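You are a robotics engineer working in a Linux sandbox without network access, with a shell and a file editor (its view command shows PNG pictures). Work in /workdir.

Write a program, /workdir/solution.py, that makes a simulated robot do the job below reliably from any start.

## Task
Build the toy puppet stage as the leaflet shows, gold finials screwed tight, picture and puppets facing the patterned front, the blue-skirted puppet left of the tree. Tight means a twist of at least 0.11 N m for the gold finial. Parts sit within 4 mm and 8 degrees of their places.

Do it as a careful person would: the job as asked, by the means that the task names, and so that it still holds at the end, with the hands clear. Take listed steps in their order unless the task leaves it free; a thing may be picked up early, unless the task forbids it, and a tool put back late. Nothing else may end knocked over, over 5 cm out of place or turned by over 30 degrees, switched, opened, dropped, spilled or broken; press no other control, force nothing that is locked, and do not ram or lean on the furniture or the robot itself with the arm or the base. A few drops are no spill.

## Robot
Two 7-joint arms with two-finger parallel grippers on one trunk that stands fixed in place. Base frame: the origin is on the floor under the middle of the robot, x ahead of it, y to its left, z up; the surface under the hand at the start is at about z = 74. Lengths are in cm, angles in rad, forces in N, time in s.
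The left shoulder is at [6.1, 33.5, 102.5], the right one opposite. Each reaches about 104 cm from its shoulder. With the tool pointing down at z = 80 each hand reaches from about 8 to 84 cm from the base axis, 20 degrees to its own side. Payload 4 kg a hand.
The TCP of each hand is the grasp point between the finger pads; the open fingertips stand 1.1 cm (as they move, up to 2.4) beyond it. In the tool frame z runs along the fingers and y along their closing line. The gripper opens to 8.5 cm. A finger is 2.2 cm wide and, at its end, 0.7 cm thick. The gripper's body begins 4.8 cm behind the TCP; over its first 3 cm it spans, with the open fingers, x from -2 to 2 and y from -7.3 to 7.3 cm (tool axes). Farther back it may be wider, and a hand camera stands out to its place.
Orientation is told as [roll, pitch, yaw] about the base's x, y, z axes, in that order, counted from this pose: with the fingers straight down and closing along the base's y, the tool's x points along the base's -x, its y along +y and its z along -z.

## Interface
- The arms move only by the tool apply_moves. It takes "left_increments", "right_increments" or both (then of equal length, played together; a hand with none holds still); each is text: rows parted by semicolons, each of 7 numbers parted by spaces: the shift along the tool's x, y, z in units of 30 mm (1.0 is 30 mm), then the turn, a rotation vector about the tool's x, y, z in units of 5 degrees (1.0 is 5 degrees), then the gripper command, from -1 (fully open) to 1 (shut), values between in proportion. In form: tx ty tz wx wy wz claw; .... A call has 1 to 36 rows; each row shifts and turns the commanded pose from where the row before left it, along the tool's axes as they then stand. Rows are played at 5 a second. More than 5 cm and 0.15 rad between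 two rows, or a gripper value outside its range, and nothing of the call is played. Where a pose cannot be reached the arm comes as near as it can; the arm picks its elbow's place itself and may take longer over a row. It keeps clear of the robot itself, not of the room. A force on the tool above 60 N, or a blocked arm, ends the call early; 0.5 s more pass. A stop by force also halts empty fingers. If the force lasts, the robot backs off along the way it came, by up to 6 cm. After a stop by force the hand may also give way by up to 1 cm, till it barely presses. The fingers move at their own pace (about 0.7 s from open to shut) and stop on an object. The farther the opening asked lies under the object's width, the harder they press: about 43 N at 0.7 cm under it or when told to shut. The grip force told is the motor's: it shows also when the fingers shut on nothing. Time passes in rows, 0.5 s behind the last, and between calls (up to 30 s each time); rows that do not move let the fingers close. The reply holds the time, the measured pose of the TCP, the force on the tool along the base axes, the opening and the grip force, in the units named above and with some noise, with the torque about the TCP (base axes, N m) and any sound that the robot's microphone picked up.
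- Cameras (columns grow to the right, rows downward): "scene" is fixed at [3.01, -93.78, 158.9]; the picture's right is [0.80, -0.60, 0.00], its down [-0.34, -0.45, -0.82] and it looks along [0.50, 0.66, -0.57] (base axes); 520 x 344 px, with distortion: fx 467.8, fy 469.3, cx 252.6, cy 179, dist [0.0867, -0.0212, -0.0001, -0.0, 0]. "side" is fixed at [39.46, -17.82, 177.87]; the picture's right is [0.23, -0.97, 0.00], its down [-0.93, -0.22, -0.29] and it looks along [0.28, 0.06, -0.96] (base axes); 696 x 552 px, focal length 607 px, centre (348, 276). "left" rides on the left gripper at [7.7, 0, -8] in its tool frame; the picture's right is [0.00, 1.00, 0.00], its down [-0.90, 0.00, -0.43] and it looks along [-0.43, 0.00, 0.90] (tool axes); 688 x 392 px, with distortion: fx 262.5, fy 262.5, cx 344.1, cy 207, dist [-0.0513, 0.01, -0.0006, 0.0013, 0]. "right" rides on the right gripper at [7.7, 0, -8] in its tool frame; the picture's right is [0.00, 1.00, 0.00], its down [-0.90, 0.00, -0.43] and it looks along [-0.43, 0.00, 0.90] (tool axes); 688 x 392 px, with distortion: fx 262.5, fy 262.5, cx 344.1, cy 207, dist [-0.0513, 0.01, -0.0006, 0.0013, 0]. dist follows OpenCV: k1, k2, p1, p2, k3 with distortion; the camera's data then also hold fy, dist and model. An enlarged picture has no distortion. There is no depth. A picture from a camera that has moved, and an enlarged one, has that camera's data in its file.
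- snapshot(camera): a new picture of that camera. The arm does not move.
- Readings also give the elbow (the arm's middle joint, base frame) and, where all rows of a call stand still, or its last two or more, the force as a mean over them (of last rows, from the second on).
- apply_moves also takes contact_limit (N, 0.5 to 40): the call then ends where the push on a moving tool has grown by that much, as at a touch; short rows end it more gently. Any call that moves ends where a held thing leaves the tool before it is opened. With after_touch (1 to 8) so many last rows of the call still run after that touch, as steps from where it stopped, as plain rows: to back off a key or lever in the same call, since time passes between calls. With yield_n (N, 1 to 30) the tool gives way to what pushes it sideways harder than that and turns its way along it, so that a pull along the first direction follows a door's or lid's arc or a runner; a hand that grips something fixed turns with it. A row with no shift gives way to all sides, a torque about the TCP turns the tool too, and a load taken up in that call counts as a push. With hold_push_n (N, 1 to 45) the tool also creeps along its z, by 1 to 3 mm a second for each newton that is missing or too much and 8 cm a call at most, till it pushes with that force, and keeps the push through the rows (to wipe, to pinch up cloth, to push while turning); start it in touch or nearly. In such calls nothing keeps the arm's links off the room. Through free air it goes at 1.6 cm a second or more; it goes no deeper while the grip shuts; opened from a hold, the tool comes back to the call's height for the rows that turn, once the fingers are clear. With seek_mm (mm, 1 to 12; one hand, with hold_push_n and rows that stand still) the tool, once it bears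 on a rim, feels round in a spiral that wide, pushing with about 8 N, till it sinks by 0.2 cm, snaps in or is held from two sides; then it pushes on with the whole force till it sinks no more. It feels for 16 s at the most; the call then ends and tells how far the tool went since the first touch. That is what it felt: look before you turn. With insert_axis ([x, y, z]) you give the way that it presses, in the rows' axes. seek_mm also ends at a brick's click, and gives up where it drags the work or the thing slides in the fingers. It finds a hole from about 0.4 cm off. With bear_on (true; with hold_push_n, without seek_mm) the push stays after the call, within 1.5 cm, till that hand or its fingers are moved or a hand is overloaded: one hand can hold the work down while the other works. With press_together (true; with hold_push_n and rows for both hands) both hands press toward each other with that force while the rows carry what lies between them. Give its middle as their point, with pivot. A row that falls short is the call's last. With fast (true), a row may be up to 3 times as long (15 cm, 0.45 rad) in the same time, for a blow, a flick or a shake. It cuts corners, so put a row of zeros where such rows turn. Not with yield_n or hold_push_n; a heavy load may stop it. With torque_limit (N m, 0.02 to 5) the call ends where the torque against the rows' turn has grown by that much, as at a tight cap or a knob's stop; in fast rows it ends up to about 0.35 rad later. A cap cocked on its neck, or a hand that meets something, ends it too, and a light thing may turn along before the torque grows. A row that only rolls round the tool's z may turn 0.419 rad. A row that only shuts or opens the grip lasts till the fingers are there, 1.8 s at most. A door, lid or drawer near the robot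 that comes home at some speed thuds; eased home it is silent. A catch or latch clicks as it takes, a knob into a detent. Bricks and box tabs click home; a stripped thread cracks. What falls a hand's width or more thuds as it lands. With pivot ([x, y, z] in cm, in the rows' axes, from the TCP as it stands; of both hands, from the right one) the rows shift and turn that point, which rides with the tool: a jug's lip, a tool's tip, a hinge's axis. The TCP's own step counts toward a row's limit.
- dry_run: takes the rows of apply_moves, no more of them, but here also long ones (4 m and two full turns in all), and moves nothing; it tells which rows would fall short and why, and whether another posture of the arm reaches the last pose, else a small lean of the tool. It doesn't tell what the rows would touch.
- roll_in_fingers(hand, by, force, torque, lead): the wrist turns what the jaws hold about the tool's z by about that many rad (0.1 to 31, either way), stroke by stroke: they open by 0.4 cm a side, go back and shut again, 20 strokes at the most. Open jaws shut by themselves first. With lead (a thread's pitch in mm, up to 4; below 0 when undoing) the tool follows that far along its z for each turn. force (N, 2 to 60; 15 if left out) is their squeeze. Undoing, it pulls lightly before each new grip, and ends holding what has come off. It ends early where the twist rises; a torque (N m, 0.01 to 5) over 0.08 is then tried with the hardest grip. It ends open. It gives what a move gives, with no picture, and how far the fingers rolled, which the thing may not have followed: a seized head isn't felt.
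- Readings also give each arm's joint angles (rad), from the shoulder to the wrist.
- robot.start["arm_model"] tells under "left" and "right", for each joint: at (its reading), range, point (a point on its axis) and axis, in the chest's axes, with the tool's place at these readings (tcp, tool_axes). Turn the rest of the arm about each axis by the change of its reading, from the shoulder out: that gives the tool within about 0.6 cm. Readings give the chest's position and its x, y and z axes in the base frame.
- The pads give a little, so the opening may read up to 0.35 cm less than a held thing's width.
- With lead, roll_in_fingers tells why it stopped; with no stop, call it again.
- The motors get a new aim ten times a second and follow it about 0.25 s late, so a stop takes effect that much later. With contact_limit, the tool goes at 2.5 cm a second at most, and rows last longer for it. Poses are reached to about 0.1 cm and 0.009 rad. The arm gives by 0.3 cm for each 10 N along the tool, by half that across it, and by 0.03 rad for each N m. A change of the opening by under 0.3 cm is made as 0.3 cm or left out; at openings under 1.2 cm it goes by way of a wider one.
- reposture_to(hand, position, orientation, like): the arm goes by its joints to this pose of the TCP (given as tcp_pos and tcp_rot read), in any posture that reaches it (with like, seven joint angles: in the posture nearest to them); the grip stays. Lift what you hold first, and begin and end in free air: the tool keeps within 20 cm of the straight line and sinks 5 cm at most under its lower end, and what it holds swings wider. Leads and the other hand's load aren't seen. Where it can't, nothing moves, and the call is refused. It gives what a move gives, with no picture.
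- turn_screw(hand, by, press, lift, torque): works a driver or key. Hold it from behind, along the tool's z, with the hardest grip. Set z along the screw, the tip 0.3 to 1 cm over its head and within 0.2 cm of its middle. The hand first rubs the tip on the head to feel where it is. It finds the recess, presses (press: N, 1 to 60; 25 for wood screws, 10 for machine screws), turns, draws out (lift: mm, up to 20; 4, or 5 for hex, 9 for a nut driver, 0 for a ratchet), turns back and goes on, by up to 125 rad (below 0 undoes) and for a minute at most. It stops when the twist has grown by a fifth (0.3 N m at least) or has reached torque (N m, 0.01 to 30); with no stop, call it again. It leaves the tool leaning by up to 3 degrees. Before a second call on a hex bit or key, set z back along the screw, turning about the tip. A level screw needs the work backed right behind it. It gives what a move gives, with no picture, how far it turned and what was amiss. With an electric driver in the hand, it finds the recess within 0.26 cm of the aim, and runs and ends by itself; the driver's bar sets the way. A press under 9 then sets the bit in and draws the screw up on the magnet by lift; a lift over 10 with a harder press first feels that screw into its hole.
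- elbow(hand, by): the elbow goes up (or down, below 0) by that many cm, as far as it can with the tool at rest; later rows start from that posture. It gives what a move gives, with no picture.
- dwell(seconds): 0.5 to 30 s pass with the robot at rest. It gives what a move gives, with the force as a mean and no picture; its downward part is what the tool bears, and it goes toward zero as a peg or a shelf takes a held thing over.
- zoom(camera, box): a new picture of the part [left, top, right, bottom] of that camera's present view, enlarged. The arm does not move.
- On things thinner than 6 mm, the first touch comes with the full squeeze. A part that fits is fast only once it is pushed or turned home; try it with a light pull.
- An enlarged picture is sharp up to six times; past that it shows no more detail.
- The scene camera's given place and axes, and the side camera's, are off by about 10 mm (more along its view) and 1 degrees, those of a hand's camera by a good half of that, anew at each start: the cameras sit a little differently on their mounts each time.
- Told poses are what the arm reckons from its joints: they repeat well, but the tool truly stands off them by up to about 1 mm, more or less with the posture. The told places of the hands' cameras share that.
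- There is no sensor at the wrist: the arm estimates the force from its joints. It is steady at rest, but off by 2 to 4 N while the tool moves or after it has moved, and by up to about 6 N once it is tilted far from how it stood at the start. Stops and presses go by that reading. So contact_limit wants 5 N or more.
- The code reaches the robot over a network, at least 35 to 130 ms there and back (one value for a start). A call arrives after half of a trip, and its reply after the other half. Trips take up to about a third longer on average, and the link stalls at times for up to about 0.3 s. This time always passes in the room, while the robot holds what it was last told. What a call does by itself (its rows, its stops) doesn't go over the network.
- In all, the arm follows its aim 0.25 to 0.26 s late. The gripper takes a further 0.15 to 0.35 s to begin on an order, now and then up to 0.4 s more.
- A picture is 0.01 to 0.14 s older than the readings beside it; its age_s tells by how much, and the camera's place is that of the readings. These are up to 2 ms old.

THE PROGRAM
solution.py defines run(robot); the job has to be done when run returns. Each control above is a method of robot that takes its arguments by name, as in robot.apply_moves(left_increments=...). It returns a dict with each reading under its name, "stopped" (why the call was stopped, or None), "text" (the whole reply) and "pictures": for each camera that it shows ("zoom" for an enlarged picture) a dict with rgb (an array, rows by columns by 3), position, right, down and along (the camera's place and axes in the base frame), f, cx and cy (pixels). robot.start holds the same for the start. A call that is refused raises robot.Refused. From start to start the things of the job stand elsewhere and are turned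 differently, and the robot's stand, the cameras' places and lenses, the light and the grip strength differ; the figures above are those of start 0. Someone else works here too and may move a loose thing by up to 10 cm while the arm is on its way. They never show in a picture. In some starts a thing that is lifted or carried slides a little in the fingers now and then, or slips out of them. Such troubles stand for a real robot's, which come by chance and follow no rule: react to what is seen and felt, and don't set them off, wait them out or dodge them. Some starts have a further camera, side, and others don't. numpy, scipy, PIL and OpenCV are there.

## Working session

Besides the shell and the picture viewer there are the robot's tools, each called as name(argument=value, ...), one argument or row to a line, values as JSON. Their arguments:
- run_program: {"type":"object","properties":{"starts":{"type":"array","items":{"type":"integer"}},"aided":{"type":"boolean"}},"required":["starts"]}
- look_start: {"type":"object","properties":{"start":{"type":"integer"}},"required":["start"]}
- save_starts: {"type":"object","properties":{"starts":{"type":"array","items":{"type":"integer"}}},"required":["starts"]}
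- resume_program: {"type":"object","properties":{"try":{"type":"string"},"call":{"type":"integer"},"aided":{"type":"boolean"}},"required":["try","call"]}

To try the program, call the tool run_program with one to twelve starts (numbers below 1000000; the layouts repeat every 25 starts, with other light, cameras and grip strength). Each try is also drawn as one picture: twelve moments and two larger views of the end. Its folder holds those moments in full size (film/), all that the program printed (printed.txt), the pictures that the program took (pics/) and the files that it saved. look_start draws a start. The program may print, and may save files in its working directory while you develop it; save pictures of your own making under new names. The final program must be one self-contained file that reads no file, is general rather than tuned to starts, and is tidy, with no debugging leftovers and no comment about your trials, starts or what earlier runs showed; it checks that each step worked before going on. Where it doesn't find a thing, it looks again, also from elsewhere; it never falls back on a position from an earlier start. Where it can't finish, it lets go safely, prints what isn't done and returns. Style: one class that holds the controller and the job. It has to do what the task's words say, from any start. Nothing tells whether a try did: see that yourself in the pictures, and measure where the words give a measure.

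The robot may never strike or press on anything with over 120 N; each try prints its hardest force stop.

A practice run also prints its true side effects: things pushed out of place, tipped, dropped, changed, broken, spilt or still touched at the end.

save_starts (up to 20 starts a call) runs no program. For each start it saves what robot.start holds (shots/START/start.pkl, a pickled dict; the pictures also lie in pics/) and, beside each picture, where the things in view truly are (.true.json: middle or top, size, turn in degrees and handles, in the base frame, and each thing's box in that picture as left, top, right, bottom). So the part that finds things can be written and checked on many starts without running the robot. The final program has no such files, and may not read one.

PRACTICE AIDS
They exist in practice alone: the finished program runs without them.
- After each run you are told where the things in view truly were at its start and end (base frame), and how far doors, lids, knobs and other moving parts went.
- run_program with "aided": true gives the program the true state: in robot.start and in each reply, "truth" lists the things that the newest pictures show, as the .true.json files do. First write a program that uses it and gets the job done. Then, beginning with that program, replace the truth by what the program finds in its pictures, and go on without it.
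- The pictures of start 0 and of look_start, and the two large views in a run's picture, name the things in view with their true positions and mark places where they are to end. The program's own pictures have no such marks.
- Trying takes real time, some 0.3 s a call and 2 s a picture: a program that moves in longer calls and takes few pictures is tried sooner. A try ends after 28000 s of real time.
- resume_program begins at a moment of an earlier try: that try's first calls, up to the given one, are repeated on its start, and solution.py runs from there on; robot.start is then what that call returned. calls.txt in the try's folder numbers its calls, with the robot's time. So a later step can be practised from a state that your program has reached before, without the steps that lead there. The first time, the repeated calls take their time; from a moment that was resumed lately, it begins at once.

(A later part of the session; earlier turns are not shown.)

```bash
cd /workdir; sed -n 1,420p work/src/f_job.py
```

```text
# -------------------------------------------------------------------------------- the job

class StageBuilder:
    """Drives both arms and builds the stage. A step that goes wrong raises RuntimeError."""

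    def __init__(self, robot):
        self.robot, self.state = robot, robot.start
        chest = pose(self.state["chest position"], np.transpose(self.state["chest axes"]))
        self.arms = {hand: arm_of(self.state["arm_model"][hand], chest) for hand in HANDS}
        self.jaws = dict.fromkeys(HANDS, WIDEST)
        self.held = dict.fromkeys(HANDS)
        self.mounts = {hand: np.eye(4) for hand in HANDS}
        self.bias = {hand: np.zeros(3) for hand in HANDS}
        self.lenses, self.grey, self.dice = {}, {}, np.random.default_rng(0)
        for hand in HANDS:
            picture = self.state["pictures"][hand]
            mount = inv(self.tool(hand)) @ camera_of(picture)
            self.bias[hand] = picture["position"] - place(self.tool(hand), CAMERA_AT)
            self.lenses[hand] = Record(
                mount=pose(CAMERA_AT, mount[:3, :3]), f=picture["f"], cx=picture["cx"],
                cy=picture["cy"], size=np.array(picture["rgb"].shape[1::-1], float))
        self.table = TABLE_Z
        self.room = [self.keep_out(block((30, 150), 150, (0, TABLE_Z + 21)), np.eye(4))]
        self.parts = {name: Record(name=name, kind=kind, seat=seat, supports=supports)
                      for name, kind, seat, supports in STEPS}
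        for name in ("leaflet", *PACKINGS):
            self.parts[name] = Record(name=name, kind=name, seat=np.eye(4), supports=())
        for part in self.parts.values():
            vars(part).update(form=SHAPES[part.kind], use=HANDLING.get(part.kind), pose=None,
                              base=None, done=False, fallen=False, fit=0.0, seen=0.0, haunts=[],
                              packings=[dict(packing) for packing in PACKINGS.get(part.name, ())])

    @staticmethod
    def keep_out(corners, frame):
        return Record(form=shape([piece("black", corners)], 1), pose=frame)

    # ------------------------------------------------------------------------ what is where

    def tool(self, hand):
        rotation = Rotation.from_euler("xyz", self.state[hand + "_tcp_rot"]).as_matrix()
        return pose(self.state[hand + "_tcp_pos"] + self.bias[hand], rotation @ TOOL_DOWN)

    def joints(self, hand):
        return np.array(self.state[hand + "_joint angles"])

    def camera(self, hand):
        return self.tool(hand) @ self.lenses[hand].mount @ self.mounts[hand]

    def known(self, without=None):
        return [part for part in self.parts.values()
                if part.pose is not None and part is not without]

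    def holding(self, part):
        return next((hand for hand in HANDS if self.held[hand] is part), None)

    def group(self, base):
        """A board and the parts that stand in it."""
        return [part for part in self.known() if base.name in (part.name, part.base)]

    def load_balls(self, hand):
        """The hand and what it holds, as balls in the tool frame."""
        opening, part = self.state[hand + "_opening"], self.held[hand]
        balls = [hand_balls(width) for width in {opening, max(opening, self.jaws[hand])}]
        if part:
            balls.append(np.insert(place(part.in_hand, part.form.skin), 3, 0.1, axis=1))
        return np.vstack(balls)

    def bulk(self, hand):
        """A whole arm with its load, as a few large balls in the base frame."""
        balls = self.load_balls(hand)
        _, spread = np.unique((balls[:, :3] / 4).round(), axis=0, return_index=True)
        balls = np.vstack([balls[balls[:, 3] >= 2], balls[spread] * (1, 1, 1, 0) + (0, 0, 0, 2.5)])
        return np.vstack([carried(balls, self.tool(hand))[0],
                          link_balls(self.arms[hand], self.joints(hand))])

    def robot_balls(self, hand):
        balls = carried(hand_balls(self.state[hand + "_opening"]), self.tool(hand))[0]
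        return np.vstack([balls, link_balls(self.arms[hand], self.joints(hand))])

    # ------------------------------------------------------------------------------- moving

    def call(self, control, **arguments):
        self.state = reply = {**self.state, **getattr(self.robot, control)(**arguments)}
        for hand, part in self.held.items():
            if part and reply[hand + "_opening"] < 0.5 * part.grip.width:
                self.held[hand], part.pose = None, None
                raise RuntimeError(f"the {part.name} slipped out of the fingers")
            if part:
                part.pose = self.tool(hand) @ part.in_hand
        return reply

    def play(self, hand, poses, **limits):
        """Takes a hand through poses, one a row. Tells whether nothing stopped it."""
        claw = np.clip(1 - 2 * self.jaws[hand] / WIDEST, -1, 1)
        if poses:
            poses = line(self.tool(hand), poses[0], 4.9, 0.145) + poses[1:]
        steps = [inv(here) @ there for here, there in zip([self.tool(hand), *poses], poses)]
        rows = [" ".join(f"{value:.5f}" for value in (*step[:3, 3] / 3,
                                                      *np.degrees(turn_of(step)) / 5, claw))
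                for step in steps + [np.eye(4)]]
        for first in range(0, len(rows), 36):
            increments = {hand + "_increments": ";".join(rows[first:first + 36])}
            if self.call("apply_moves", **increments, **limits)["stopped"]:
                return False
        return True

    def set_jaws(self, hand, opening):
        self.jaws[hand] = opening
        self.play(hand, [])

    def slide(self, hand, goal, step=0.6):
        self.play(hand, line(self.tool(hand), goal, step, step / 12))

    def feel(self, hand, goal, step=0.4):
        """Goes straight and gently toward a pose. Tells whether it got there without a touch."""
        for _ in range(8):
            before = self.tool(hand)
            if self.play(hand, line(before, goal, step, step / 12), contact_limit=TOUCH):
                return True
            if apart(before, self.tool(hand))[0] < 0.25 + step:
                break
        return False

    def settle(self, hand, goal, point, tolerance=0.025):
        """Nudges the tool until a point that rides with it stands where `goal` puts it."""
        local = place(inv(goal), point)
        for attempt in range(7):
            tool = self.tool(hand)
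            error = point - place(tool, local)
            askew = apart(tool, goal)[1] > 0.009 + tolerance / 10 and attempt < 2
            if not askew and norm(error * (1, 1, 0.3)) < tolerance + 0.008 * attempt:
                return
            self.slide(hand, goal if askew else shifted(tool, error), 0.3)

    def ways(self, hand, goal):
        """Paths to a pose, quickest first: more or less raised and drawn back, and turning
        either the short way or as the joints would."""
        arm, start, joints = self.arms[hand], self.tool(hand), self.joints(hand)

        def laid(turning, vias):
            across = [pose(at, frame[:3, :3])
                      for at, frame in zip(np.linspace(*vias, len(turning)), turning)]
            path = line(start, across[0]) + across + line(across[-1], goal)
            return np.array([start, *(within_reach(arm, tool) for tool in path[:-1]), goal])

        ends = postures(arm, goal)
        ends = ends[np.argsort(norm(ends - joints, axis=1) + 2 * strain(arm, ends))]
        corners, turnings = np.array([start[:3, 3], goal[:3, 3]]), [[start, *line(start, goal)]]
        for end in [*ends[:1], *ends[np.abs(ends - ends[:1])[:, 4:].max(1) > 2.5][:1]]:
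            end = follow(arm, end, [goal] * 2)
            if end is not None:
                count = int(max(norm(end[-1] - joints) / 0.07, apart(start, goal)[0] / 1.5)) + 2
                turnings.append([forward(arm, q)[0] for q in np.linspace(joints, end[-1], count)])
        options = []
        for turning in turnings:
            trail = follow(arm, joints, laid(turning, corners))
            if trail is None:
                continue
            angle = apart(np.array(turning[1:]), np.array(turning[:-1]))[1].sum()
            for up, back in itertools.product((0, 4, 9, 15, 23, 32), (0, 7, 15, 26)):
                vias = np.c_[np.minimum(corners[:, 0], max(corners[:, 0].max() - back, 36)),
                             corners[:, 1], np.maximum(corners[:, 2], corners[:, 2].min() + up)]
                length = norm(vias - corners, axis=1).sum() + norm(vias[1] - vias[0])
                cost = (length + 18 * angle) / 22 + 2 * strain(arm, trail[-1])
                if all(abs(cost - option[0]) > 0.02 for option in options):
                    options.append((cost, turning, vias))
            if strain(arm, trail[-1]) < 1:
                break
        for cost, turning, vias in sorted(options, key=lambda option: option[0]):
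            yield cost, laid(turning, vias)

    def route(self, hand, goal, then=(), alone=False, margin=2.0):
        """A clear way to a pose from which the arm can go on through `then`, or None."""
        arm, load, other = self.arms[hand], self.load_balls(hand), self.bulk(OTHER[hand])
        obstacles, setbacks = self.known(self.held[hand]) + self.room, 0
        for cost, path in self.ways(hand, goal):
            balls = carried(load, path)
            gaps = clearance(balls, obstacles)
            if not alone:
                gaps = np.minimum(gaps, ball_gap(balls[:, ::3], other) - 2)
            if gaps[-1] < 0 or setbacks > 4:
                return None
            lengths, angles = apart(path[:-1], path[1:])
            gone = np.r_[0, np.cumsum(lengths + 12 * angles)]
            needed = np.minimum(gaps[0] + gone / 8, gaps[-1] + (gone[-1] - gone) / 8)
            if (gaps < np.minimum(margin, needed - 0.3)).any():
                continue
            setbacks += 1
            trail = follow(arm, self.joints(hand), [*path, *then])
            if trail is None or strain(arm, trail).max() > strain(arm, trail[0]) + 6:
                continue
            links = np.array([link_balls(arm, joints) for joints in [*trail[::3], trail[-1]]])
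            link_gaps = ball_gap(links, other)
            if clearance(links, obstacles).min() > margin and (
                    alone or link_gaps.min() > min(3, link_gaps[0] - 0.5)):
                hand_gaps = ball_gap(carried(load[::3], [*path, *then]), other)
                apartness = min(link_gaps.min(), hand_gaps.min())
                return Record(cost=cost + 0.4 * max(12 - apartness, 0), apartness=apartness,
                              poses=paced(path, gaps, 2.5 if self.held[hand] else 4.5),
                              strain=strain(arm, trail[-1]))
        return None

    def best_route(self, hand, goals, alone=False, **conditions):
        """The cheapest route to one of several (cost, pose) goals."""
        arm, start, other = self.arms[hand], self.tool(hand), self.bulk(OTHER[hand])
        least = [cost + np.dot(apart(start, goal), (1, 18)) / 22 for cost, goal in goals]
        best, tried = None, 0
        for k in np.argsort(least):
            if best and (least[k] > best.cost or tried > 7) or tried > 30:
                break
            cost, goal = goals[k]
            end = easiest(arm, goal)
            if end is None or best and least[k] + 2 * strain(arm, end) > best.cost:
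                continue
            if alone or ball_gap(link_balls(arm, end), other) > 4:
                route, tried = self.route(hand, goal, alone=alone, **conditions), tried + 1
                if route and (not best or route.cost + cost < best.cost):
                    best, route.cost = route, route.cost + cost
        return best

    def ease(self, hand):
        """Raises an elbow that has drifted out to one side."""
        arm, joints = self.arms[hand], self.joints(hand)
        options = postures(arm, self.tool(hand))
        options = np.vstack([joints, options[np.abs(options - joints).max(1) < 1.8]])
        best = options[strain(arm, options).argmin()]
        rise = forward(arm, best)[1][3, 2] - forward(arm, joints)[1][3, 2]
        if strain(arm, best) < strain(arm, joints) - 0.3 and rise > 1:
            self.call("elbow", hand=hand, by=float(rise))

    def travel(self, hand, goals, then=(), right_of_way=True, needed=True):
        """Takes a hand to one of several goals; with the right of way, the other makes room."""
        for margin, afresh in ((2.0, False), (1.2, False), (0.6, True), (0.6, False)):
            if afresh and not needed:
                return False
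            if afresh:
                self.unwind(hand, goals)
            self.ease(hand)
            route = right_of_way and self.best_route(hand, goals, True, then=then, margin=margin)
            if route and route.apartness < 6:
                route = self.park(OTHER[hand])
            route = route or self.best_route(hand, goals, then=then, margin=margin)
            if route and (margin < 1 or route.strain < 4) and self.drive(hand, route):
                return True
        raise RuntimeError(f"the {hand} hand has no clear way")

    def drive(self, hand, route):
        """Follows a route. Tells whether the arm came to its end."""
        if not self.play(hand, route.poses):
            raise RuntimeError(f"the {hand} hand was held up on its way")
        return np.dot(apart(self.tool(hand), route.poses[-1]), (1, 15)) < 1.5

    def park(self, hand):
        """Takes a hand up and out to its own side."""
        arm = self.arms[hand]
        wrist = arm.shoulder + (48, 12 * SIDE[hand], 34)
        goals = [(6 * tilt, pose(wrist, turn(yaw * Z) @ turn(tilt * X) @ turn(roll * Z) @ TOOL_DOWN)
                  @ pose(arm.hand * Z))
                 for tilt, yaw, roll in np.vstack([grid([0], [0], spaced(3, 0.5)),
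                                                   grid([0.7, 1.4], spaced(3, 1), spaced(3, 1))])]
        for margin in (2.0, 1.2, 0.6):
            self.ease(hand)
            route = self.best_route(hand, goals, margin=margin)
            if route and self.drive(hand, route):
                return
        raise RuntimeError(f"the {hand} hand has no clear way back")

    def unwind(self, hand, goals):
        """Parks a hand and there turns the joints into a fresh posture that suits its goal."""
        arm = self.arms[hand]
        ends = (easiest(arm, goal) for _, goal in sorted(goals, key=lambda entry: entry[0]))
        joints = next((end for end in ends if end is not None), None)
        if joints is None:
            raise RuntimeError(f"the {hand} hand cannot reach that far")
        self.park(hand)
        joints[:4] = easiest(arm, pose(arm.shoulder + (48, 0, 1), TOOL_DOWN))[:4] * (0, 1, 0, 1)
        start, obstacles = self.joints(hand), self.known(self.held[hand]) + self.room
        shares = np.linspace(0, 1, int(np.abs((joints - start) * (*[4] * 6, 1)).max()) + 2)[1:]
        for inward, rearing in grid((0, 0.25, 0.5), (0, 0.3, 0.6)):
            detour = (inward * SIDE[hand], rearing, 0, 0, 0, 0, 0)
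            trail = start + np.outer(shares, joints - start) - np.outer(np.sin(np.pi * shares), detour)
            balls = carried(self.load_balls(hand), [forward(arm, posture)[0] for posture in trail])
            if min(*clearance(balls, obstacles), *ball_gap(balls, self.bulk(OTHER[hand]))) > 3:
                return self.reposture(hand, trail)

    def reposture(self, hand, trail):
        """Takes an arm through postures by its joints, leaving out any that it cannot reach."""
        for posture in trail:
            tool = forward(self.arms[hand], posture)[0]
            angles = Rotation.from_matrix(tool[:3, :3] @ TOOL_DOWN).as_euler("xyz")
            with contextlib.suppress(self.robot.Refused):
                self.call("reposture_to", hand=hand, position=tool[:3, 3].tolist(),
                          orientation=angles.tolist(), like=posture.tolist())

    # ------------------------------------------------------------------------------ looking

    def photo(self, hand, points=None):
        """An enlarged picture of some points, or of all that a hand's camera sees."""
        lens = self.lenses[hand]
        half = middle = lens.size / 2
        if points is not None:
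            view = Record(pose=self.camera(hand), **vars(lens))
            spots = np.clip(np.transpose(project(view, points)[:2]), 0, lens.size)
            half = half * np.clip((np.ptp(spots, axis=0) / lens.size).max() * 1.15 + 0.04, 1 / 6, 1)
            middle = np.clip((spots.min(0) + spots.max(0)) / 2, half, lens.size - half)
        box = np.r_[middle - half, middle + half].tolist()
        picture = self.call("zoom", camera=hand, box=box)["pictures"]["zoom"]
        view = Record(hand=hand, pose=camera_of(picture) @ self.mounts[hand], f=picture["f"],
                      cx=picture["cx"], cy=picture["cy"], maps=None)
        view.cover = robot_cover(view, np.vstack([self.robot_balls(side) for side in HANDS]),
                                 picture["rgb"].shape[:2])
        if hand not in self.grey:
            self.grey[hand] = table_grey(view, picture["rgb"])
        view.image = np.float32(picture["rgb"] / self.grey[hand])
        return view

    def visible(self, eye, marks, balls):
        """How much a camera would see of a tip or of its mouth, whichever is less."""
        clear = ball_depth(eye, unit(marks - eye), balls) > norm(marks - eye, axis=1)
        clear &= ~blocked(eye, marks, self.known(), 1.3)
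        return min(clear[:-6].mean(), clear[-6:].mean())

    def aimed(self, hand, eye, target, roll):
        """The tool pose that has a target in the clear part of the camera's view."""
        ahead = unit(target - eye)
        right = unit(np.cross(Z, ahead))
        rotation = np.c_[right, np.cross(ahead, right), ahead] @ turn(roll * Z) @ turn(-0.17 * X)
        return pose(eye, rotation) @ inv(self.lenses[hand].mount)

    def watch(self, hand, marks, earlier, needed):
        """Takes a hand to where it sees some marks, across the earlier lines of sight."""
        arm, target = self.arms[hand], marks.mean(0)
        self.jaws[hand] = WIDEST
        balls, goals = self.robot_balls(OTHER[hand]), []
        beside = wrist_of(arm, self.tool(OTHER[hand]))[1]
        for azimuth, rise, span in grid(np.arange(24) * np.pi / 12, (0.25, 0.5, 0.75), (30, 40, 52)):
            sight = turn(azimuth * Z) @ (np.cos(rise), 0, np.sin(rise))
            eye = target + span * sight
            if norm(eye - arm.shoulder) > arm.reach + 15 or any(sight @ old > 0.93 for old in earlier):
                continue
            tools = np.array([self.aimed(hand, eye, target, roll) for roll in spaced(2.8, 0.7)])
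            wrists = wrist_of(arm, tools)
            spans, aside = norm(wrists, axis=1), (wrists[:, 1] - beside) * SIDE[hand]
            tools = tools[(spans > 34) & (spans < arm.reach - 2) & (aside > 10) & (wrists[:, 0] > 8)]
            seen = len(tools) and self.visible(eye, marks, balls)
            if seen > 0.3:
                cost = (10 * doubt([*earlier, sight]) * bool(earlier) + 25 * (1 - seen) + span / 6
                        + 4 * abs(rise - 0.5))
                goals += [(cost, tool) for tool in tools]
        if goals:
            balls = carried(hand_balls(WIDEST)[::3], [tool for _, tool in goals])
            gaps = np.minimum(clearance(balls, self.known() + self.room),
                              ball_gap(balls, self.bulk(OTHER[hand])) - 4)
            goals = [goal for goal, gap in zip(goals, gaps) if gap > 3]
        return bool(goals) and self.travel(hand, goals, right_of_way=False, needed=needed)

    def overlook(self, shift=(0, 0, 0)):
        """Wide pictures from above the table's front edge, one with each free hand."""
        hands = [hand for hand in HANDS if not self.held[hand]]
        for hand in hands:
            self.jaws[hand] = WIDEST
            eye = np.add((38, 15 if hand == "left" else -35, self.table + 46), shift)
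            self.travel(hand, [(8 * abs(roll), self.aimed(hand, eye, eye + (28, 0, -46), roll))
                               for roll in spaced(0.6, 0.15)], needed=not any(shift))
        return [self.photo(hand) for hand in hands]

    def corners(self, part):
        return place(part.pose, part.form.corners)

    def guesses(self, part, frames, views, reach):
        """Fitted copies of a resting part, each searched for round a pose; the best first."""
        form, found = part.form, []
        shifts = grid(*[spaced(reach, form.grain)] * 2, [0])
        for frame in frames:
            turned = [about(place(frame, form.middle), share * form.yaw_step * Z) @ frame
                      for share in spaced(1, 0.5)]
            frame = match(form, views, turned, shifts, Z)[1]
            found.append(trial(part, frame, (pose(place(frame, form.middle)), SLIDING), views,
                               self.known(), (1.2, 0.6)))
        return sorted(found, key=lambda guess: -guess.score)

    def confirm(self, base, views):
        """Measures a thing, with all that stands in it, in closer pictures than some wide ones.
        Forgets it if it is not there."""
        group = self.group(base)
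        corners = np.vstack([self.corners(item) for item in group])
        views = [self.photo(view.hand, corners) for view in views]
        fit([(group, pose(place(base.pose, base.form.middle)), SLIDING)], views, self.known(),
            (1.0, 0.45, 0.2))
        if borne_out(group) < 0.4:
            self.forget(base)
        elif len(base.packings) > 1:
            self.arrange(base, views, 1, 0)

    def free_places(self, levels):
        """Where a thing may rest: on the bare table or, higher up, close to something else."""
        places = grid(np.arange(40, 96), np.arange(-70, 44), self.table + levels)
        gaps = clearance(np.insert(places + Z, 3, 0, axis=1)[:, None], self.known())
        return places[(gaps > 0.8) & ((places[:, 2] == self.table) | (gaps < 3))]

    def vacant(self, guess):
        return clearance(np.r_[place(guess.pose, guess.form.middle), 0][None], self.known()) > 0

    def search(self, part, views):
        """Looks for a thing that stands on the table."""
        frames = likely_places(part.form, views, np.eye(3), self.free_places(LEVELS[:1]), 3)
        for guess in self.guesses(part, frames, views, 1.5 + 0.12 * part.form.radius):
            if part.pose is None and guess.score > 1.1 and self.vacant(guess):
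                part.pose = guess.pose
                if part.packings:
                    self.arrange(part, views, 4, 3)
                self.confirm(part, views)

    def rummage(self, part, views):
        """Looks for a part that may have fallen: in any turn, on the boards and in its sockets."""
        views = [masked(view, [item for item in self.known() if item.use]) for view in views]
        places, tried = self.free_places(LEVELS), []
        frames = [frame for rest in FALLEN[part.kind].rests
                  for frame in likely_places(part.form, views, rest, places, 2)]
        for guess in self.guesses(part, frames + part.haunts, views, 1.5):
```

```bash
cd /workdir; sed -n 420,790p work/src/f_job.py
```

```text
        for guess in self.guesses(part, frames + part.haunts, views, 1.5):
            middle = place(guess.pose, part.form.middle)
            if (part.pose is None and guess.score > 0.6 and len(tried) < 3 and self.vacant(guess)
                    and all(norm(middle - place_tried) > 4 for place_tried in tried)):
                tried.append(middle)
                self.examine(part, guess.pose)

    def close_views(self, part, frame):
        """Pictures of a place where a part may lie, from above and from two sides."""
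        middle, sights = place(frame, part.form.middle), []
        round_it = middle + block(part.form.radius + 1, part.form.radius + 1, 2)
        hands = sorted((hand for hand in HANDS if not self.held[hand]),
                       key=lambda hand: norm(self.arms[hand].shoulder - middle))
        views = [self.photo(hand, round_it) for hand in hands]
        marks = middle + (place(frame, part.form.skin) - middle) * 0.7
        for hand in hands[:1] * 2 + hands[1:]:
            if doubt(sights) > CROSSED and self.watch(hand, marks, sights, False):
                views.append(self.photo(hand, round_it))
                sights.append(unit(self.camera(hand)[:3, 3] - middle))
        return views

    def examine(self, part, frame):
        """Decides whether a fallen part lies near a pose, and which way up and round."""
        form, views, others = part.form, self.close_views(part, frame), self.known()
        middle, found = place(frame, form.middle), []
        places = middle * (1, 1, 0) + grid(spaced(2.5, 0.5), spaced(2.5, 0.5), self.table + LEVELS)
        starts = likely_turns(form, views, FALLEN[part.kind].rests, places) + [frame]
        for start, leaning in itertools.product(starts, (False, True)):
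            start = home_in(form, views, start) if leaning else start
            freedom = pose(place(start, form.middle)), LEANING if leaning else LYING
            guess = trial(part, start, freedom, views, others, (0.6, 0.3, 0.15))
            found.append(((guess.fit - 0.45 - 0.02 * leaning) * guess.seen, guess))
        best = max(found, key=lambda entry: entry[0])[1]
        if best.fit > 0.5 and best.score > 0.9 and self.vacant(best):
            part.pose, part.fallen = best.pose, True

    def forget(self, part):
        for item in self.group(part):
            item.pose = item.base = None

    def missing(self):
        """The things whose places are not known, but for those that stand in a board."""
        packed = [name for board in PACKINGS for name in self.parts[board].packings[0]]
        return [part for part in self.parts.values() if part.pose is None and part.name not in packed]

    def find(self, parts, method):
        """Searches for things, large ones first, from further lookouts if need be."""
        for shift in LOOKOUTS:
            parts = [part for part in parts if part.pose is None]
            views = self.overlook(shift) if parts else []
            for part in sorted(parts, key=lambda part: -part.form.radius):
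                method(part, views)

    @staticmethod
    def need(*parts):
        if any(part.pose is None for part in parts):
            raise RuntimeError("not found: " + ", ".join(p.name for p in parts if p.pose is None))

    def arrange(self, board, views, quarters, reach):
        """Decides which way round a board lies, just where, and what stands where in it."""
        shifts, options = grid(spaced(reach, 0.33), spaced(reach, 0.33), [0]), []

        def heat(part, frame, level=None):
            looks = [template(part.form, frame, view, level) for view in views]
            return agreement(views, looks, copies(frame, shifts))

        for quarter in range(quarters):
            frame = board.pose @ pose(rotation=turn(quarter * np.pi / 2 * Z))
            own = heat(board, frame) + 0.02 * frame[0, 0]
            for packing in board.packings:
                total = own + sum(heat(self.parts[name], frame @ socket, frame[2, 3])
                                  for name, socket in packing.items())
                options.append((total.max(), shifted(frame, shifts[total.argmax()]), packing))
        _, board.pose, best = max(options, key=lambda option: option[0])
        board.packings.sort(key=lambda packing: packing is not best)
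        self.tidy(board)

    def tidy(self, board):
        """Takes a board to lie level, with all its parts straight in it. Gives that group."""
        board.pose = upright(board.pose)
        board.pose[2, 3] = self.table + BOARD_HEIGHT[board.name]
        for name, socket in board.packings[0].items():
            self.parts[name].pose, self.parts[name].base = board.pose @ socket, board.name
        return self.group(board)

    def calibrate(self, floor):
        """Measures how the cameras sit on the hands, from pictures of the floor."""
        views = [self.photo(hand, self.corners(floor)) for hand in HANDS]
        for hand, side in SIDE.items():
            for offset, roll in (((-14, 12 * side, 36), -1.2 * side),
                                 ((-18, 0, 36), np.pi), ((-28, 16 * side, 34), 1.4 * side)):
                eye = floor.pose[:3, 3] + offset
                self.travel(hand, [(8 * abs(more), self.aimed(hand, eye, floor.pose[:3, 3],
                                                              roll + more))
                                   for more in spaced(0.6, 0.3)])
                views.append(self.photo(hand, self.corners(floor)))
            self.park(hand)
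        for reaches in ((1.6, 1.0, 0.5), (0.4, 0.2)):
            fit([([floor], floor.pose, (1, 1, 0.1, 0.001, 0.001, 0.06))], views, [floor], reaches,
                self.mounts)
        if floor.fit < 0.4:
            raise RuntimeError("the cameras could not be measured against the floor")

    def survey(self):
        floor, finials = self.parts["floor"], [self.parts[name] for name in FINIALS]
        self.find([floor], self.search)
        self.need(floor)
        self.calibrate(floor)
        self.table = floor.pose[2, 3] - BOARD_HEIGHT["floor"]
        self.find(self.missing(), self.search)
        self.need(*(part for part in self.parts.values() if part.name != "leaflet"))
        for part, frame in zip(finials, sorted((item.pose for item in finials),
                                               key=lambda frame: -frame[1, 3])):
            part.pose = frame
        foot = pose((*floor.pose[:2, 3], self.table), turn(np.arctan(np.tan(heading(floor.pose))) * Z))
        self.room = [self.keep_out(corners, foot) for corners in (TABLE, *ROOM)]

    # ------------------------------------------------------------------------------ picking

    def mouths(self, part):
        """Where a part's tips go in, by the measured poses of what takes them."""
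        supports = [self.parts[name] for name in part.supports]
        return np.array([place(item.pose @ inv(item.seat) @ part.seat, mouth)
                         for item, mouth in zip(supports, part.use.mouths)])

    def entry(self, part, spin):
        """The pose in which a part's tips just meet their mouths."""
        mouths, tips = self.mouths(part), part.use.tips
        yaw = heading(self.parts["floor"].pose @ part.seat) + spin
        if len(tips) == 2:
            yaw = np.arctan2(*(mouths[0] - mouths[1])[:2] * (-1, 1))
        return pose(mouths.mean(0), turn(yaw * Z)) @ pose(-tips.mean(0))

    def hover(self, part, spin):
        return shifted(self.entry(part, spin), self.parts["floor"].pose[:3, :3] @ part.use.hover)

    def lift_of(self, part):
        """How far a part has to rise to come clear of the others."""
        rises = np.arange(1.5, 20, 0.5)
        skin = np.insert(place(part.pose, part.form.skin), 3, 0, axis=1)
        gaps = clearance(skin + rises[:, None, None] * (0, 0, 1, 0), self.known(part))
        return rises[np.argmax(gaps > 0.9)] * Z

    def approach(self, hand, tool, grip, spare=0):
        """The poses before a grip: where the hand looks first, and just short of the part."""
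        arm = self.arms[hand]
        *farther, near = (within_reach(arm, tool @ pose(-(grip.depth + spare + more) * Z))
                          for more in (6, 3, 1))
        return next((far for far in farther if len(postures(arm, far))), near), near

    def stance_cost(self, hand, part, grip, frames, gap):
        """What it costs to grip a part that stands at the first of some poses and to take it
        through the others; infinite where the arm cannot, or the open hand has no room."""
        arm, tools = self.arms[hand], np.array(frames) @ grip.pose
        far, near = self.approach(hand, tools[0], grip)
        joints = [easiest(arm, tool) for tool in (near, tools[0], tools[-1])]
        if any(posture is None for posture in joints):
            return np.inf
        opened, shut = hand_balls(grip.width + 2 * gap), hand_balls(grip.width)
        others = self.known(part) + self.room
        path = carried(opened, [far, *line(far, near, 3), *line(near, tools[0], 1)])
        if clearance(path, [Record(form=part.form, pose=frames[0])]).min() < 0.3:
            return np.inf
        room = min(clearance(path, others).min(), clearance(carried(shut, tools), others).min())
        if room < 0.15:
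            return np.inf
        return strain(arm, np.array(joints)).max() + 3 * max(1 - room, 0)

    def ranked(self, hand, grip, stances):
        """The stances that are within an arm's reach with a grip, by the least that they cost."""
        arm, found = self.arms[hand], []
        for stance in stances:
            spans = norm(wrist_of(arm, np.array(stance.frames) @ grip.pose), axis=1)
            if 27 < spans.min() and spans.max() < arm.reach:
                found.append((stance.cost + 0.8 * max(spans.max() - arm.reach + 3, 0), stance))
        return sorted(found, key=lambda entry: entry[0])

    def cheapest(self, hand, part, grip, stances, gap):
        """The cost of the best of some stances for a grip, and that stance."""
        best, choice = np.inf, None
        for cost, stance in self.ranked(hand, grip, stances):
            if cost < best - 0.3:
                cost += self.stance_cost(hand, part, grip, stance.frames, gap)
                best, choice = (cost, stance) if cost < best else (best, choice)
        return best, choice

    def pick_stances(self, part):
        """The turns in which a part can be taken as standing, each with its lift."""
        lift, twins = self.lift_of(part), part.use.twins
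        picks = [(0.0, part.pose @ pose(rotation=turn(k * 2 * np.pi / twins * Z)))
                 for k in range(twins)]
        if twins == 2 and not part.fallen:
            picks = [(3.0 * (frame[0, 0] < 0), frame) for _, frame in picks]
        if part.kind == "backdrop" and part.base:
            picks.append((6.0, part.pose @ pose(rotation=turn(-0.05 * Y))))
        return [Record(cost=cost, frames=[frame, shifted(frame, lift)]) for cost, frame in picks]

    def place_stances(self, part):
        """The turns in which a part can go in, each seated, just above that and hovering."""
        use, stances = part.use, []
        for spin in np.arange(use.twins if use.twins > 2 else 1) * 2 * np.pi / use.twins:
            frames = [shifted(self.entry(part, spin), rise * Z) for rise in (use.short - use.depth, 0.8)]
            stances.append(Record(cost=0.0, spin=spin, frames=[*frames, self.hover(part, spin)]))
        return stances

    def placing_grips(self, hand, part):
        """The grips in which a hand can place a part, each with its cost; the cheapest first."""
        places = self.place_stances(part)
        return sorted(((grip.cost + self.cheapest(hand, part, grip, places, SMALL_GAP)[0], grip)
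                       for grip in part.use.grips), key=lambda option: option[0])

    def choose_grip(self, part):
        """The hand and grip that suit both where a part lies and where it goes, or else one
        from which the other hand can take it over."""
        picks, places, grips = self.pick_stances(part), self.place_stances(part), part.use.grips
        if part.fallen:
            takers = {hand: self.placing_grips(OTHER[hand], part) for hand in HANDS}
            for pick in picks[:2 if part.use.twins == 2 else 1]:
                grips = grips + spare_pinches(part, pick.frames[0], self.known(part) + self.room)
        options = []
        for hand, grip in itertools.product(HANDS, grips):
            ranks = self.ranked(hand, grip, picks), self.ranked(hand, grip, places)
            if ranks[0] and (ranks[1] or part.fallen):
                least = grip.cost + sum(rank[0][0] for rank in ranks if rank)
                options.append((least, hand, grip))
        best = Record(cost=np.inf)
        for least, hand, grip in sorted(options, key=lambda option: option[0]):
            if least > best.cost - 0.3:
                break
            cost, pick = self.cheapest(hand, part, grip, picks, grip.gap)
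            if grip.cost + cost < best.cost:
                onward = self.cheapest(hand, part, grip, places, SMALL_GAP)[0]
                if part.fallen and onward > AWKWARD:
                    onward = AWKWARD + takeover(grip.pose, grip.width, takers[hand])[0]
                if grip.cost + cost + onward < best.cost:
                    best = Record(cost=grip.cost + cost + onward, hand=hand, grip=grip,
                                  stance=inv(part.pose) @ pick.frames[0])
        if best.cost == np.inf:
            raise RuntimeError(f"no grip suits the {part.name}")
        return best

    def spot(self, hand, part):
        """Measures a part before the hand that is about to take it."""
        base, before, giver = self.parts[part.base or part.name], part.pose, self.holding(part)
        middle, corners = place(before, part.form.middle), self.corners(part)
        views = [self.photo(hand, np.vstack([corners + 3 * side for side in (X, -X, Y, -Y)]))]
        if giver:
            views.append(self.photo(giver, corners))
            self.follow_slide(giver, part, views)
            freedoms = self.held_freedoms(giver, part, 1)
        elif part.base:
            views.append(self.photo(hand, self.corners(base)))
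            freedoms = [(self.group(base), base.pose, SLIDING), ([part], before, STANDING)]
        else:
            part.pose = self.guesses(part, [before], views, 3)[0].pose
            freedoms = [([part], pose(middle), SLIDING)]
        fit(freedoms, views, self.known(), (1.0, 0.4, 0.15))
        if giver:
            part.in_hand = inv(self.tool(giver)) @ part.pose
        elif part.use.twins > 2:
            part.pose = facing_as(part.pose, before)
        if borne_out(self.group(base)) < 0.35 or borne_out([part]) < 0.25:
            self.forget(base)
            raise RuntimeError(f"the {part.name} is not where it was")
        if norm(place(part.pose, part.form.middle) - middle) > 1.5:
            raise RuntimeError(f"the {part.name} was moved")

    def reach_for(self, hand, part, grip, stance, then=()):
        """Brings the open fingers round a part, looking twice on the way."""
        def goal():
            return part.pose @ stance @ grip.pose

        self.jaws[hand], offered = grip.width + 2 * grip.gap, bool(self.holding(part))
        far, near = self.approach(hand, goal(), grip, 3 * offered)
        self.travel(hand, [(0, far)], [*line(far, near), *line(near, goal()), *then], not offered)
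        self.spot(hand, part)
        self.slide(hand, self.approach(hand, goal(), grip)[1], 1.2)
        self.spot(hand, part)
        self.slide(hand, self.approach(hand, goal(), grip)[1])
        if not self.feel(hand, goal(), 0.5):
            raise RuntimeError(f"the fingers met something on the way to the {part.name}")
        self.settle(hand, goal(), goal()[:3, 3], 0.06)
        if np.dot(apart(self.tool(hand), goal()), (1, 5)) > 0.7:
            raise RuntimeError(f"the {hand} hand falls short of the {part.name}")
        return goal()

    def grasp(self, hand, part, grip, stance):
        """Closes a hand on a part."""
        goal = self.reach_for(hand, part, grip, stance)
        offset = inv(self.tool(hand)) @ goal
        self.set_jaws(hand, 0)
        if abs(self.state[hand + "_opening"] - grip.width) > 0.4:
            self.set_jaws(hand, grip.width + 2 * grip.gap)
            raise RuntimeError(f"the fingers did not close on the {part.name}")
        part.in_hand = nudge(np.r_[offset[:3, 3] * (1, 0, 1), turn_of(offset) * Y]) @ inv(grip.pose)
        self.held, part.grip = {hand: part, OTHER[hand]: None}, grip

    def pick(self, part):
        """Takes a part and lifts it clear. Gives the hand that holds it."""
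        plan, lift = self.choose_grip(part), self.lift_of(part)
        self.grasp(plan.hand, part, plan.grip, plan.stance)
        if part.base:
            board = self.parts[part.base]
            socket = board.packings[0][part.name]
            board.packings = [packing for packing in board.packings if packing.pop(part.name) is socket]
        part.base, part.haunts = None, [part.pose, self.parts["floor"].pose @ part.seat]
        self.slide(plan.hand, within_reach(self.arms[plan.hand], shifted(self.tool(plan.hand), lift)))
        return plan.hand

    # ------------------------------------------------------------------------- handing over

    def meeting_cost(self, hand, tool, part):
        """What it costs a hand to come straight up to a pose in free air; infinite if it cannot."""
        arm, path = self.arms[hand], line(tool, tool @ pose(-13 * Z))
        wrists = wrist_of(arm, np.array([tool, path[-1]]))
        spans = norm(wrists, axis=1)
        if spans.min() < 32 or spans.max() > arm.reach - 3 or wrists[:, 0].min() < 8:
            return np.inf
        joints = easiest(arm, path[-1])
        trail = None if joints is None else follow(arm, joints, [*path[::-1], tool])
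        balls = carried(hand_balls(WIDEST)[::3], [tool, path[-1]])
        if trail is None or clearance(balls, self.known(part) + self.room).min() < 3:
            return np.inf
        return strain(arm, trail).max()

    def meetings(self, giver, part, grip):
        """Poses of a hand in which the other can take a part from it, with what each costs."""
        goals = []
        for rotation in Rotation.from_quat(self.dice.normal(size=(1500, 4))).as_matrix():
            frame = pose(self.dice.uniform(*MEETING_SPACE), rotation) @ pose(-part.form.middle)
            tools = {giver: frame @ inv(part.in_hand), OTHER[giver]: frame @ grip.pose}
            if tools["left"][1, 2] < tools["right"][1, 2] - 0.6:
                cost = sum(self.meeting_cost(hand, tool, part) for hand, tool in tools.items())
                if cost < np.inf:
                    goals.append((3 * cost, tools[giver]))
        return goals

    def hand_over(self, giver, part):
        """Passes a part to the other hand, in a grip that suits its place. Gives that hand."""
        taker, first = OTHER[giver], part.grip
        grip = takeover(inv(part.in_hand), first.width, self.placing_grips(taker, part))[1]
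        if grip is None:
            raise RuntimeError(f"the {taker} hand has no room to take the {part.name} over")
        self.park(taker)
        self.travel(giver, self.meetings(giver, part, grip))
        self.grasp(taker, part, grip, np.eye(4))
        self.release(giver, first)
        return taker

    # ------------------------------------------------------------------------------ placing

    def junctions(self, part):
        """For each tip, two rings of six marks round it and one round its mouth."""
        ring = lathe([(0.7, 0)], count=6)
        return [np.vstack([tip + ring + 0.3 * Z, tip + ring + 1.6 * Z, mouth + ring])
                for tip, mouth in zip(place(part.pose, part.use.tips), self.mouths(part))]

    def junction_photos(self, hand, part):
        eye, views = self.camera(hand)[:3, 3], []
        balls = np.vstack([self.robot_balls(side) for side in HANDS])
        lens = Record(pose=self.camera(hand), cover=np.full((392, 688), np.inf),
                      **vars(self.lenses[hand]))
        for k, marks in enumerate(self.junctions(part)):
            if (norm(eye - marks[0]) < 62 and pixels(lens, marks)[2].all()
                    and self.visible(eye, marks, balls) > 0.3):
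                views.append(self.photo(hand, np.vstack([marks, marks[-6:] - 1.5 * Z])))
                views[-1].junction, views[-1].sight = k, unit(eye - marks.mean(0))
        return views

    def sightings(self, hand, part, tip):
        """Pictures of a whole part, and close ones of where it goes in.
```

```bash
cd /workdir; sed -n 790,1100p work/src/f_job.py
```

```text
        """Pictures of a whole part, and close ones of where it goes in.

        If a tip is given, the other hand moves until that tip was seen from two sides.
        """
        observer, corners = OTHER[hand], self.corners(part)
        corners = np.vstack([corners + 1.5 * Z, corners - 3 * Z])
        wholes, details = [self.photo(hand, corners)], self.junction_photos(hand, part)
        for moves_left in (0,) if tip is None else (3, 2, 1, 0):
            more = self.junction_photos(observer, part)
            if more or tip is None:
                wholes.append(self.photo(observer, corners))
            details += more
            sights = [view.sight for view in details if view.junction == tip]
            if (not moves_left or len(wholes) > 1 and doubt(sights) < CROSSED
                    or not self.watch(observer, self.junctions(part)[tip], sights, len(wholes) == 1)):
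                break
        return wholes, details

    def stage_freedoms(self, part, afresh):
        """How the stage may have shifted, and within it the parts that take another."""
        floor = self.parts["floor"]
        group = [item for item in (self.tidy(floor) if afresh else self.group(floor))
                 if item is not part]
        freedoms = [(group, floor.pose, np.multiply(RESTING, 3 if afresh else 1))]
        for support in group:
            if support.name in part.supports and support is not floor:
                riders = [item for item in group
                          if len(part.supports) == 1 and support.name in item.supports]
                freedoms.append(([support, *riders], support.pose, SWAYING))
        return freedoms

    def held_freedoms(self, hand, part, share):
        """How a held part may have shifted between the pads, and rolled if it is round."""
        freedoms = [([part], self.tool(hand) @ pose(Z), np.multiply(PINCHED, share))]
        if FALLEN[part.kind].round and part.use.twins == 1:
            freedoms.append(([part], part.pose, np.multiply(ROLLING, share)))
        return freedoms

    def follow_slide(self, hand, part, views):
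        """Finds a held part anew if it has slid or swung between the pads."""
        tool, parts = self.tool(hand), self.known()
        pad, closing = tool @ pose(Z), tool[:3, 1]
        best = trial(part, part.pose, (pad, PINCHED), views, parts, (0.6, 0.3))
        for swing, shift in ((0.3, 2.4), (1.0, 3.6)):
            frames = [about(pad[:3, 3], angle * closing) @ part.pose for angle in spaced(swing, 0.1)]
            shifts = grid(spaced(shift, 0.3), [0], spaced(shift, 0.3)) @ tool[:3, :3].T
            slid = trial(part, match(part.form, views, frames, shifts, closing)[1], (pad, PINCHED),
                         views, parts, (0.6, 0.3))
            if slid.score > best.score + 0.15:
                best, part.pose = slid, slid.pose
            if best.fit > 0.45:
                return

    def measure(self, hand, part, tip=None):
        """Measures a held part against what it goes into; afresh and closely at a given tip."""
        wholes, details = self.sightings(hand, part, tip)
        tool, afresh = self.tool(hand), tip is not None
        if afresh:
            askew = turn_of(inv(tool) @ part.pose @ part.grip.pose) * (1, 0, 1)
            square = about(place(part.pose, part.form.middle), -tool[:3, :3] @ askew) @ part.pose
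            part.pose = facing_as(square, part.pose) if FALLEN[part.kind].round else square
        self.follow_slide(hand, part, wholes)
        freedoms = self.stage_freedoms(part, afresh)
        fit(self.held_freedoms(hand, part, 1 if afresh else 0.3) + freedoms, wholes + details,
            self.known(), (0.6, 0.3, 0.12) if afresh else (0.3, 0.12))
        part.in_hand = inv(tool) @ part.pose
        if part.fit < 0.25:
            raise RuntimeError(f"the {part.name} could not be made out in the fingers")
        if borne_out(freedoms[0][0]) < 0.3:
            raise RuntimeError("the stage is not where it was")

    def sunk(self, part):
        """How far each tip stands under its mouth; far below zero if it is beside it."""
        offsets = self.mouths(part) - place(part.pose, part.use.tips)
        return np.where(norm(offsets[:, :2], axis=1) < 0.8, offsets[:, 2], -np.inf)

    def poise(self, hand, part, k, offset):
        """Holds one tip of a part just over its mouth. Of two, that on the hand's side leads."""
        tips, goal = part.use.tips, self.entry(part, part.spin)
        if len(tips) == 2:
            goal = goal @ pose(rotation=turn(-SIDE[hand] * LEAD / np.ptp(tips[:, 1]) * X))
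        point = self.mouths(part)[k] + offset
        goal = shifted(goal, point - place(goal, tips[k])) @ inv(part.in_hand)
        rise = (point - place(part.pose, tips[k]))[2]
        if rise > 0.15:
            self.slide(hand, within_reach(self.arms[hand], shifted(self.tool(hand), rise * Z)), 0.3)
        if apart(self.tool(hand), goal)[0] > 1.5:
            hover = self.parts["floor"].pose[:3, :3] @ part.use.hover
            self.slide(hand, shifted(goal, hover - offset), 0.5)
            self.feel(hand, goal)
        return goal, point

    def enter(self, hand, part):
        """Brings each tip of a held part into its mouth, one after the other."""
        tips = range(len(part.use.tips))[::SIDE[hand]]
        self.measure(hand, part, tips[0])
        for k in tips:
            for offset in TRIAL_OFFSETS:
                if self.sunk(part)[k] > 0.25:
                    break
                self.slide(hand, self.poise(hand, part, k, 0.4 * Z)[0], 0.3)
                self.measure(hand, part, k)
                offset = self.parts["floor"].pose[:3, :3] @ offset
                self.settle(hand, *self.poise(hand, part, k, 0.3 * Z + offset))
                self.feel(hand, shifted(self.tool(hand), -0.8 * Z), 0.12)
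                self.measure(hand, part)
            if self.sunk(part)[k] < 0.25:
                raise RuntimeError(f"the {part.name} would not go in")

    def lower(self, hand, part):
        """Levels a part that has entered and lowers it home."""
        home = part.use.depth - part.use.short
        for _ in range(3):
            entry = self.entry(part, part.spin)
            sunk = entry[2, 3] - part.pose[2, 3]
            for depth in np.r_[np.arange(sunk + 0.3, home - 1, 4.0), max(home - 0.4, sunk)]:
                self.feel(hand, shifted(entry, -depth * Z) @ inv(part.in_hand), 0.35)
            self.feel(hand, shifted(self.tool(hand), -0.6 * Z), 0.12)
            self.measure(hand, part)
            if self.sunk(part).min() > home - 0.25:
                return
        raise RuntimeError(f"the {part.name} would not go home")

    def release(self, hand, grip):
        self.held[hand] = None
        self.set_jaws(hand, grip.width + 2 * SMALL_GAP)
        far, near = self.approach(hand, self.tool(hand), grip)
        self.play(hand, line(self.tool(hand), near, 0.8) + line(near, far))

    def check(self, hand, part, short=0.0):
        """Makes sure that a part which has been let go sits in its place, or `short` above it."""
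        floor = self.parts["floor"]
        for tip in (None, 0):
            wholes, details = self.sightings(hand, part, tip)
            freedoms = self.stage_freedoms(part, tip is not None)
            fit([([part], part.pose, LOOSE), *freedoms], wholes + details, self.known())
            seat = floor.pose @ part.seat
            if part.use.twins > 2:
                part.pose = facing_as(part.pose, seat)
            if (part.fit > 0.25 and apart(part.pose, seat)[1] < 0.12
                    and self.sunk(part).min() > part.use.depth - short - 0.25):
                part.base, floor.packings[0][part.name] = "floor", shifted(part.seat, short * Z)
                return
        raise RuntimeError(f"the {part.name} does not sit in its place")

    # ----------------------------------------------------------------------------- screwing

    def choose_stroke(self, part, frame):
        """The hand, grip and longest run of stances in which a finial can be turned clockwise."""
        others, options = self.known(part) + self.room, []
        for count in (31, 21, 16, 11, 6):
            for hand, grip, first in itertools.product(HANDS, part.use.grips, np.arange(12) * 0.26):
                stances = np.array([pose(angle * PITCH / (2 * np.pi) * Z, turn((first + angle) * Z))
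                                    for angle in -STROKE_STEP * np.arange(count)])
                arm, tools = self.arms[hand], frame @ stances @ grip.pose
                if norm(wrist_of(arm, tools), axis=1).max() > arm.reach - 1:
                    continue
                joints = easiest(arm, tools[count // 2])
                trails = [] if joints is None else [
                    follow(arm, joints, half) for half in (tools[count // 2::-1], tools[count // 2:])]
                if trails and all(trail is not None for trail in trails):
                    options.append((strain(arm, np.vstack(trails)).max() + grip.cost / 2,
                                    hand, grip, stances))
            for cost, hand, grip, stances in sorted(options, key=lambda option: option[0]):
                balls = carried(hand_balls(grip.width + 2 * grip.gap), frame @ stances @ grip.pose)
                if cost < 4 and clearance(balls, others).min() > 0.15:
                    return hand, grip, stances
            options.clear()
        raise RuntimeError(f"neither hand can turn the {part.name}")

    def stroke(self, hand, part, squeeze, tools):
        """Grips a finial, turns it through some poses, lets go and turns back."""
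        width = part.use.grips[0].width
        self.settle(hand, tools[0], part.pose[:3, 3], 0.07)
        self.set_jaws(hand, width - squeeze)
        if self.state[hand + "_opening"] < width - 0.25:
            raise RuntimeError(f"the {part.name} is not between the fingers")
        self.play(hand, tools[1:])
        self.set_jaws(hand, width + 1.0)
        self.play(hand, tools[apart(np.array(tools), self.tool(hand))[1].argmin()::-1])

    def flutes(self, hand, part):
        """Measures a finial between the open fingers. Gives the ripple of its flutes."""
        view = self.photo(hand, self.corners(part))
        fit([([part], part.pose, CENTRING)], [view], self.known())
        if part.fit < 0.3:
            raise RuntimeError(f"the {part.name} is not between the fingers")
        return fluting(view, part)

    def screw(self, part):
        """Turns a finial down its thread in a light grip, in short strokes toward the end, until its
        flutes no longer follow the fingers. A little turn in a firm grip then adds to that twist."""
        floor, period = self.parts["floor"], 2 * np.pi / FLUTES
        hand, grip, stances = self.choose_stroke(part, upright(floor.pose @ part.seat))
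        part.pose = facing_as(part.pose, floor.pose @ part.seat)
        self.reach_for(hand, part, grip, stances[0], part.pose @ stances @ grip.pose)
        part.pose = upright(part.pose)
        ripple = self.flutes(hand, part)
        for _ in range(int(1.3 * THREAD / (SHORT_STROKE * STROKE_STEP))):
            steps = int(np.clip((THREAD - part.turned) / STROKE_STEP, SHORT_STROKE, len(stances) - 1))
            angle = steps * STROKE_STEP
            self.stroke(hand, part, LIGHT, list(part.pose @ stances[:steps + 1] @ grip.pose))
            part.turned += angle
            part.pose = shifted(part.pose, -angle * PITCH / (2 * np.pi) * Z * (part.turned < THREAD))
            floor.packings[0][part.name] = shifted(
                part.seat, max(1 - part.turned / THREAD, 0) * part.use.short * Z)
            before, ripple = ripple, self.flutes(hand, part)
            lag = (angle - np.angle(np.vdot(before, ripple)) / FLUTES + 0.1) % period - 0.1
            part.turned -= lag
            if lag > 0.2 and part.turned > THREAD:
                steps = SHORT_STROKE - (part.turned > THREAD + 0.55)
                self.stroke(hand, part, FIRM, list(part.pose @ stances[:steps + 1] @ grip.pose))
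                self.release(hand, grip)
                return self.check(hand, part)
            if lag > 0.2:
                part.turned = THREAD + 0.1
        raise RuntimeError(f"the {part.name} does not get tight")

    # ------------------------------------------------------------------------------ the job

    def install(self, part):
        self.need(self.parts["floor"], part)
        if part.base != "floor":
            hand, places = self.holding(part) or self.pick(part), self.place_stances(part)
            if part.fallen and self.cheapest(hand, part, part.grip, places, SMALL_GAP)[0] > AWKWARD + 1:
                hand = self.hand_over(hand, part)
            part.spin = (self.cheapest(hand, part, part.grip, places, SMALL_GAP)[1] or places[0]).spin
            self.travel(hand, [(0, self.hover(part, part.spin) @ inv(part.in_hand))])
            self.enter(hand, part)
            self.lower(hand, part)
            self.release(hand, part.grip)
            self.check(hand, part, part.use.short)
            part.turned = 0.0
        if part.kind == "finial":
            self.screw(part)
        part.done = True

    def inspect(self):
        """Looks at the finished stage once more, and closely at any part that seems amiss."""
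        floor = self.parts["floor"]
        self.need(floor)
        views = self.overlook()
        self.tidy(floor)
        self.confirm(floor, views)
        self.need(floor)
        for part in self.group(floor):
            if part is not floor and borne_out([part]) < 0.35:
                part.done = False
                self.check("left", part)
                part.done = True

    def retreat(self, hand):
        """Draws a hand back from its work: an empty one along its fingers, a full one upward."""
        arm, part, tool = self.arms[hand], self.held[hand], self.tool(hand)
        if part:
            self.slide(hand, within_reach(arm, shifted(tool, self.lift_of(part))))
            self.park(hand)
        elif self.jaws[hand] < WIDEST:
            self.set_jaws(hand, max(self.jaws[hand], self.state[hand + "_opening"] + SMALL_GAP))
            self.feel(hand, within_reach(arm, tool @ pose(-8 * Z)))

    def recover(self):
        """Clears the hands, looks over the table and searches for whatever has moved."""
        for hand in HANDS:
            self.retreat(hand)
        views = self.overlook()
        for part in self.known():
            if not part.base and part.pose is not None and not self.holding(part):
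                self.confirm(part, views)
        self.find([part for part in self.missing() if not part.use], self.search)
        self.find([part for part in self.missing() if part.use], self.rummage)

    def persist(self, step, *arguments):
        """Tries a step until it works. Tells whether it did."""
        for attempt in range(ATTEMPTS):
            try:
                if attempt:
                    self.recover()
                step(*arguments)
                return True
            except (RuntimeError, self.robot.Refused) as trouble:
                print(trouble)
        return False

    def withdraw(self, hand):
        """Puts back what a hand still holds, and takes the hand away."""
        part = self.held[hand]
        self.retreat(hand)
        if part:
            goal = part.haunts[0] @ inv(part.in_hand)
            self.travel(hand, [(0, shifted(goal, 3.5 * Z))])
            self.feel(hand, shifted(goal, -0.5 * Z), 0.2)
            self.release(hand, part.grip)
        self.park(hand)

    def build(self):
        parts = [self.parts[name] for name, *_ in STEPS]
        if self.persist(self.survey) and all(self.persist(self.install, part) for part in parts):
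            self.persist(self.inspect)
        for hand in sorted(HANDS, key=lambda hand: self.held[hand] is not None):
            self.persist(self.withdraw, hand)
        undone = [part.name for part in parts if not part.done]
        print("Not done: " + ", ".join(undone) if undone else "The stage is built.")


def run(robot):
    StageBuilder(robot).build()
```

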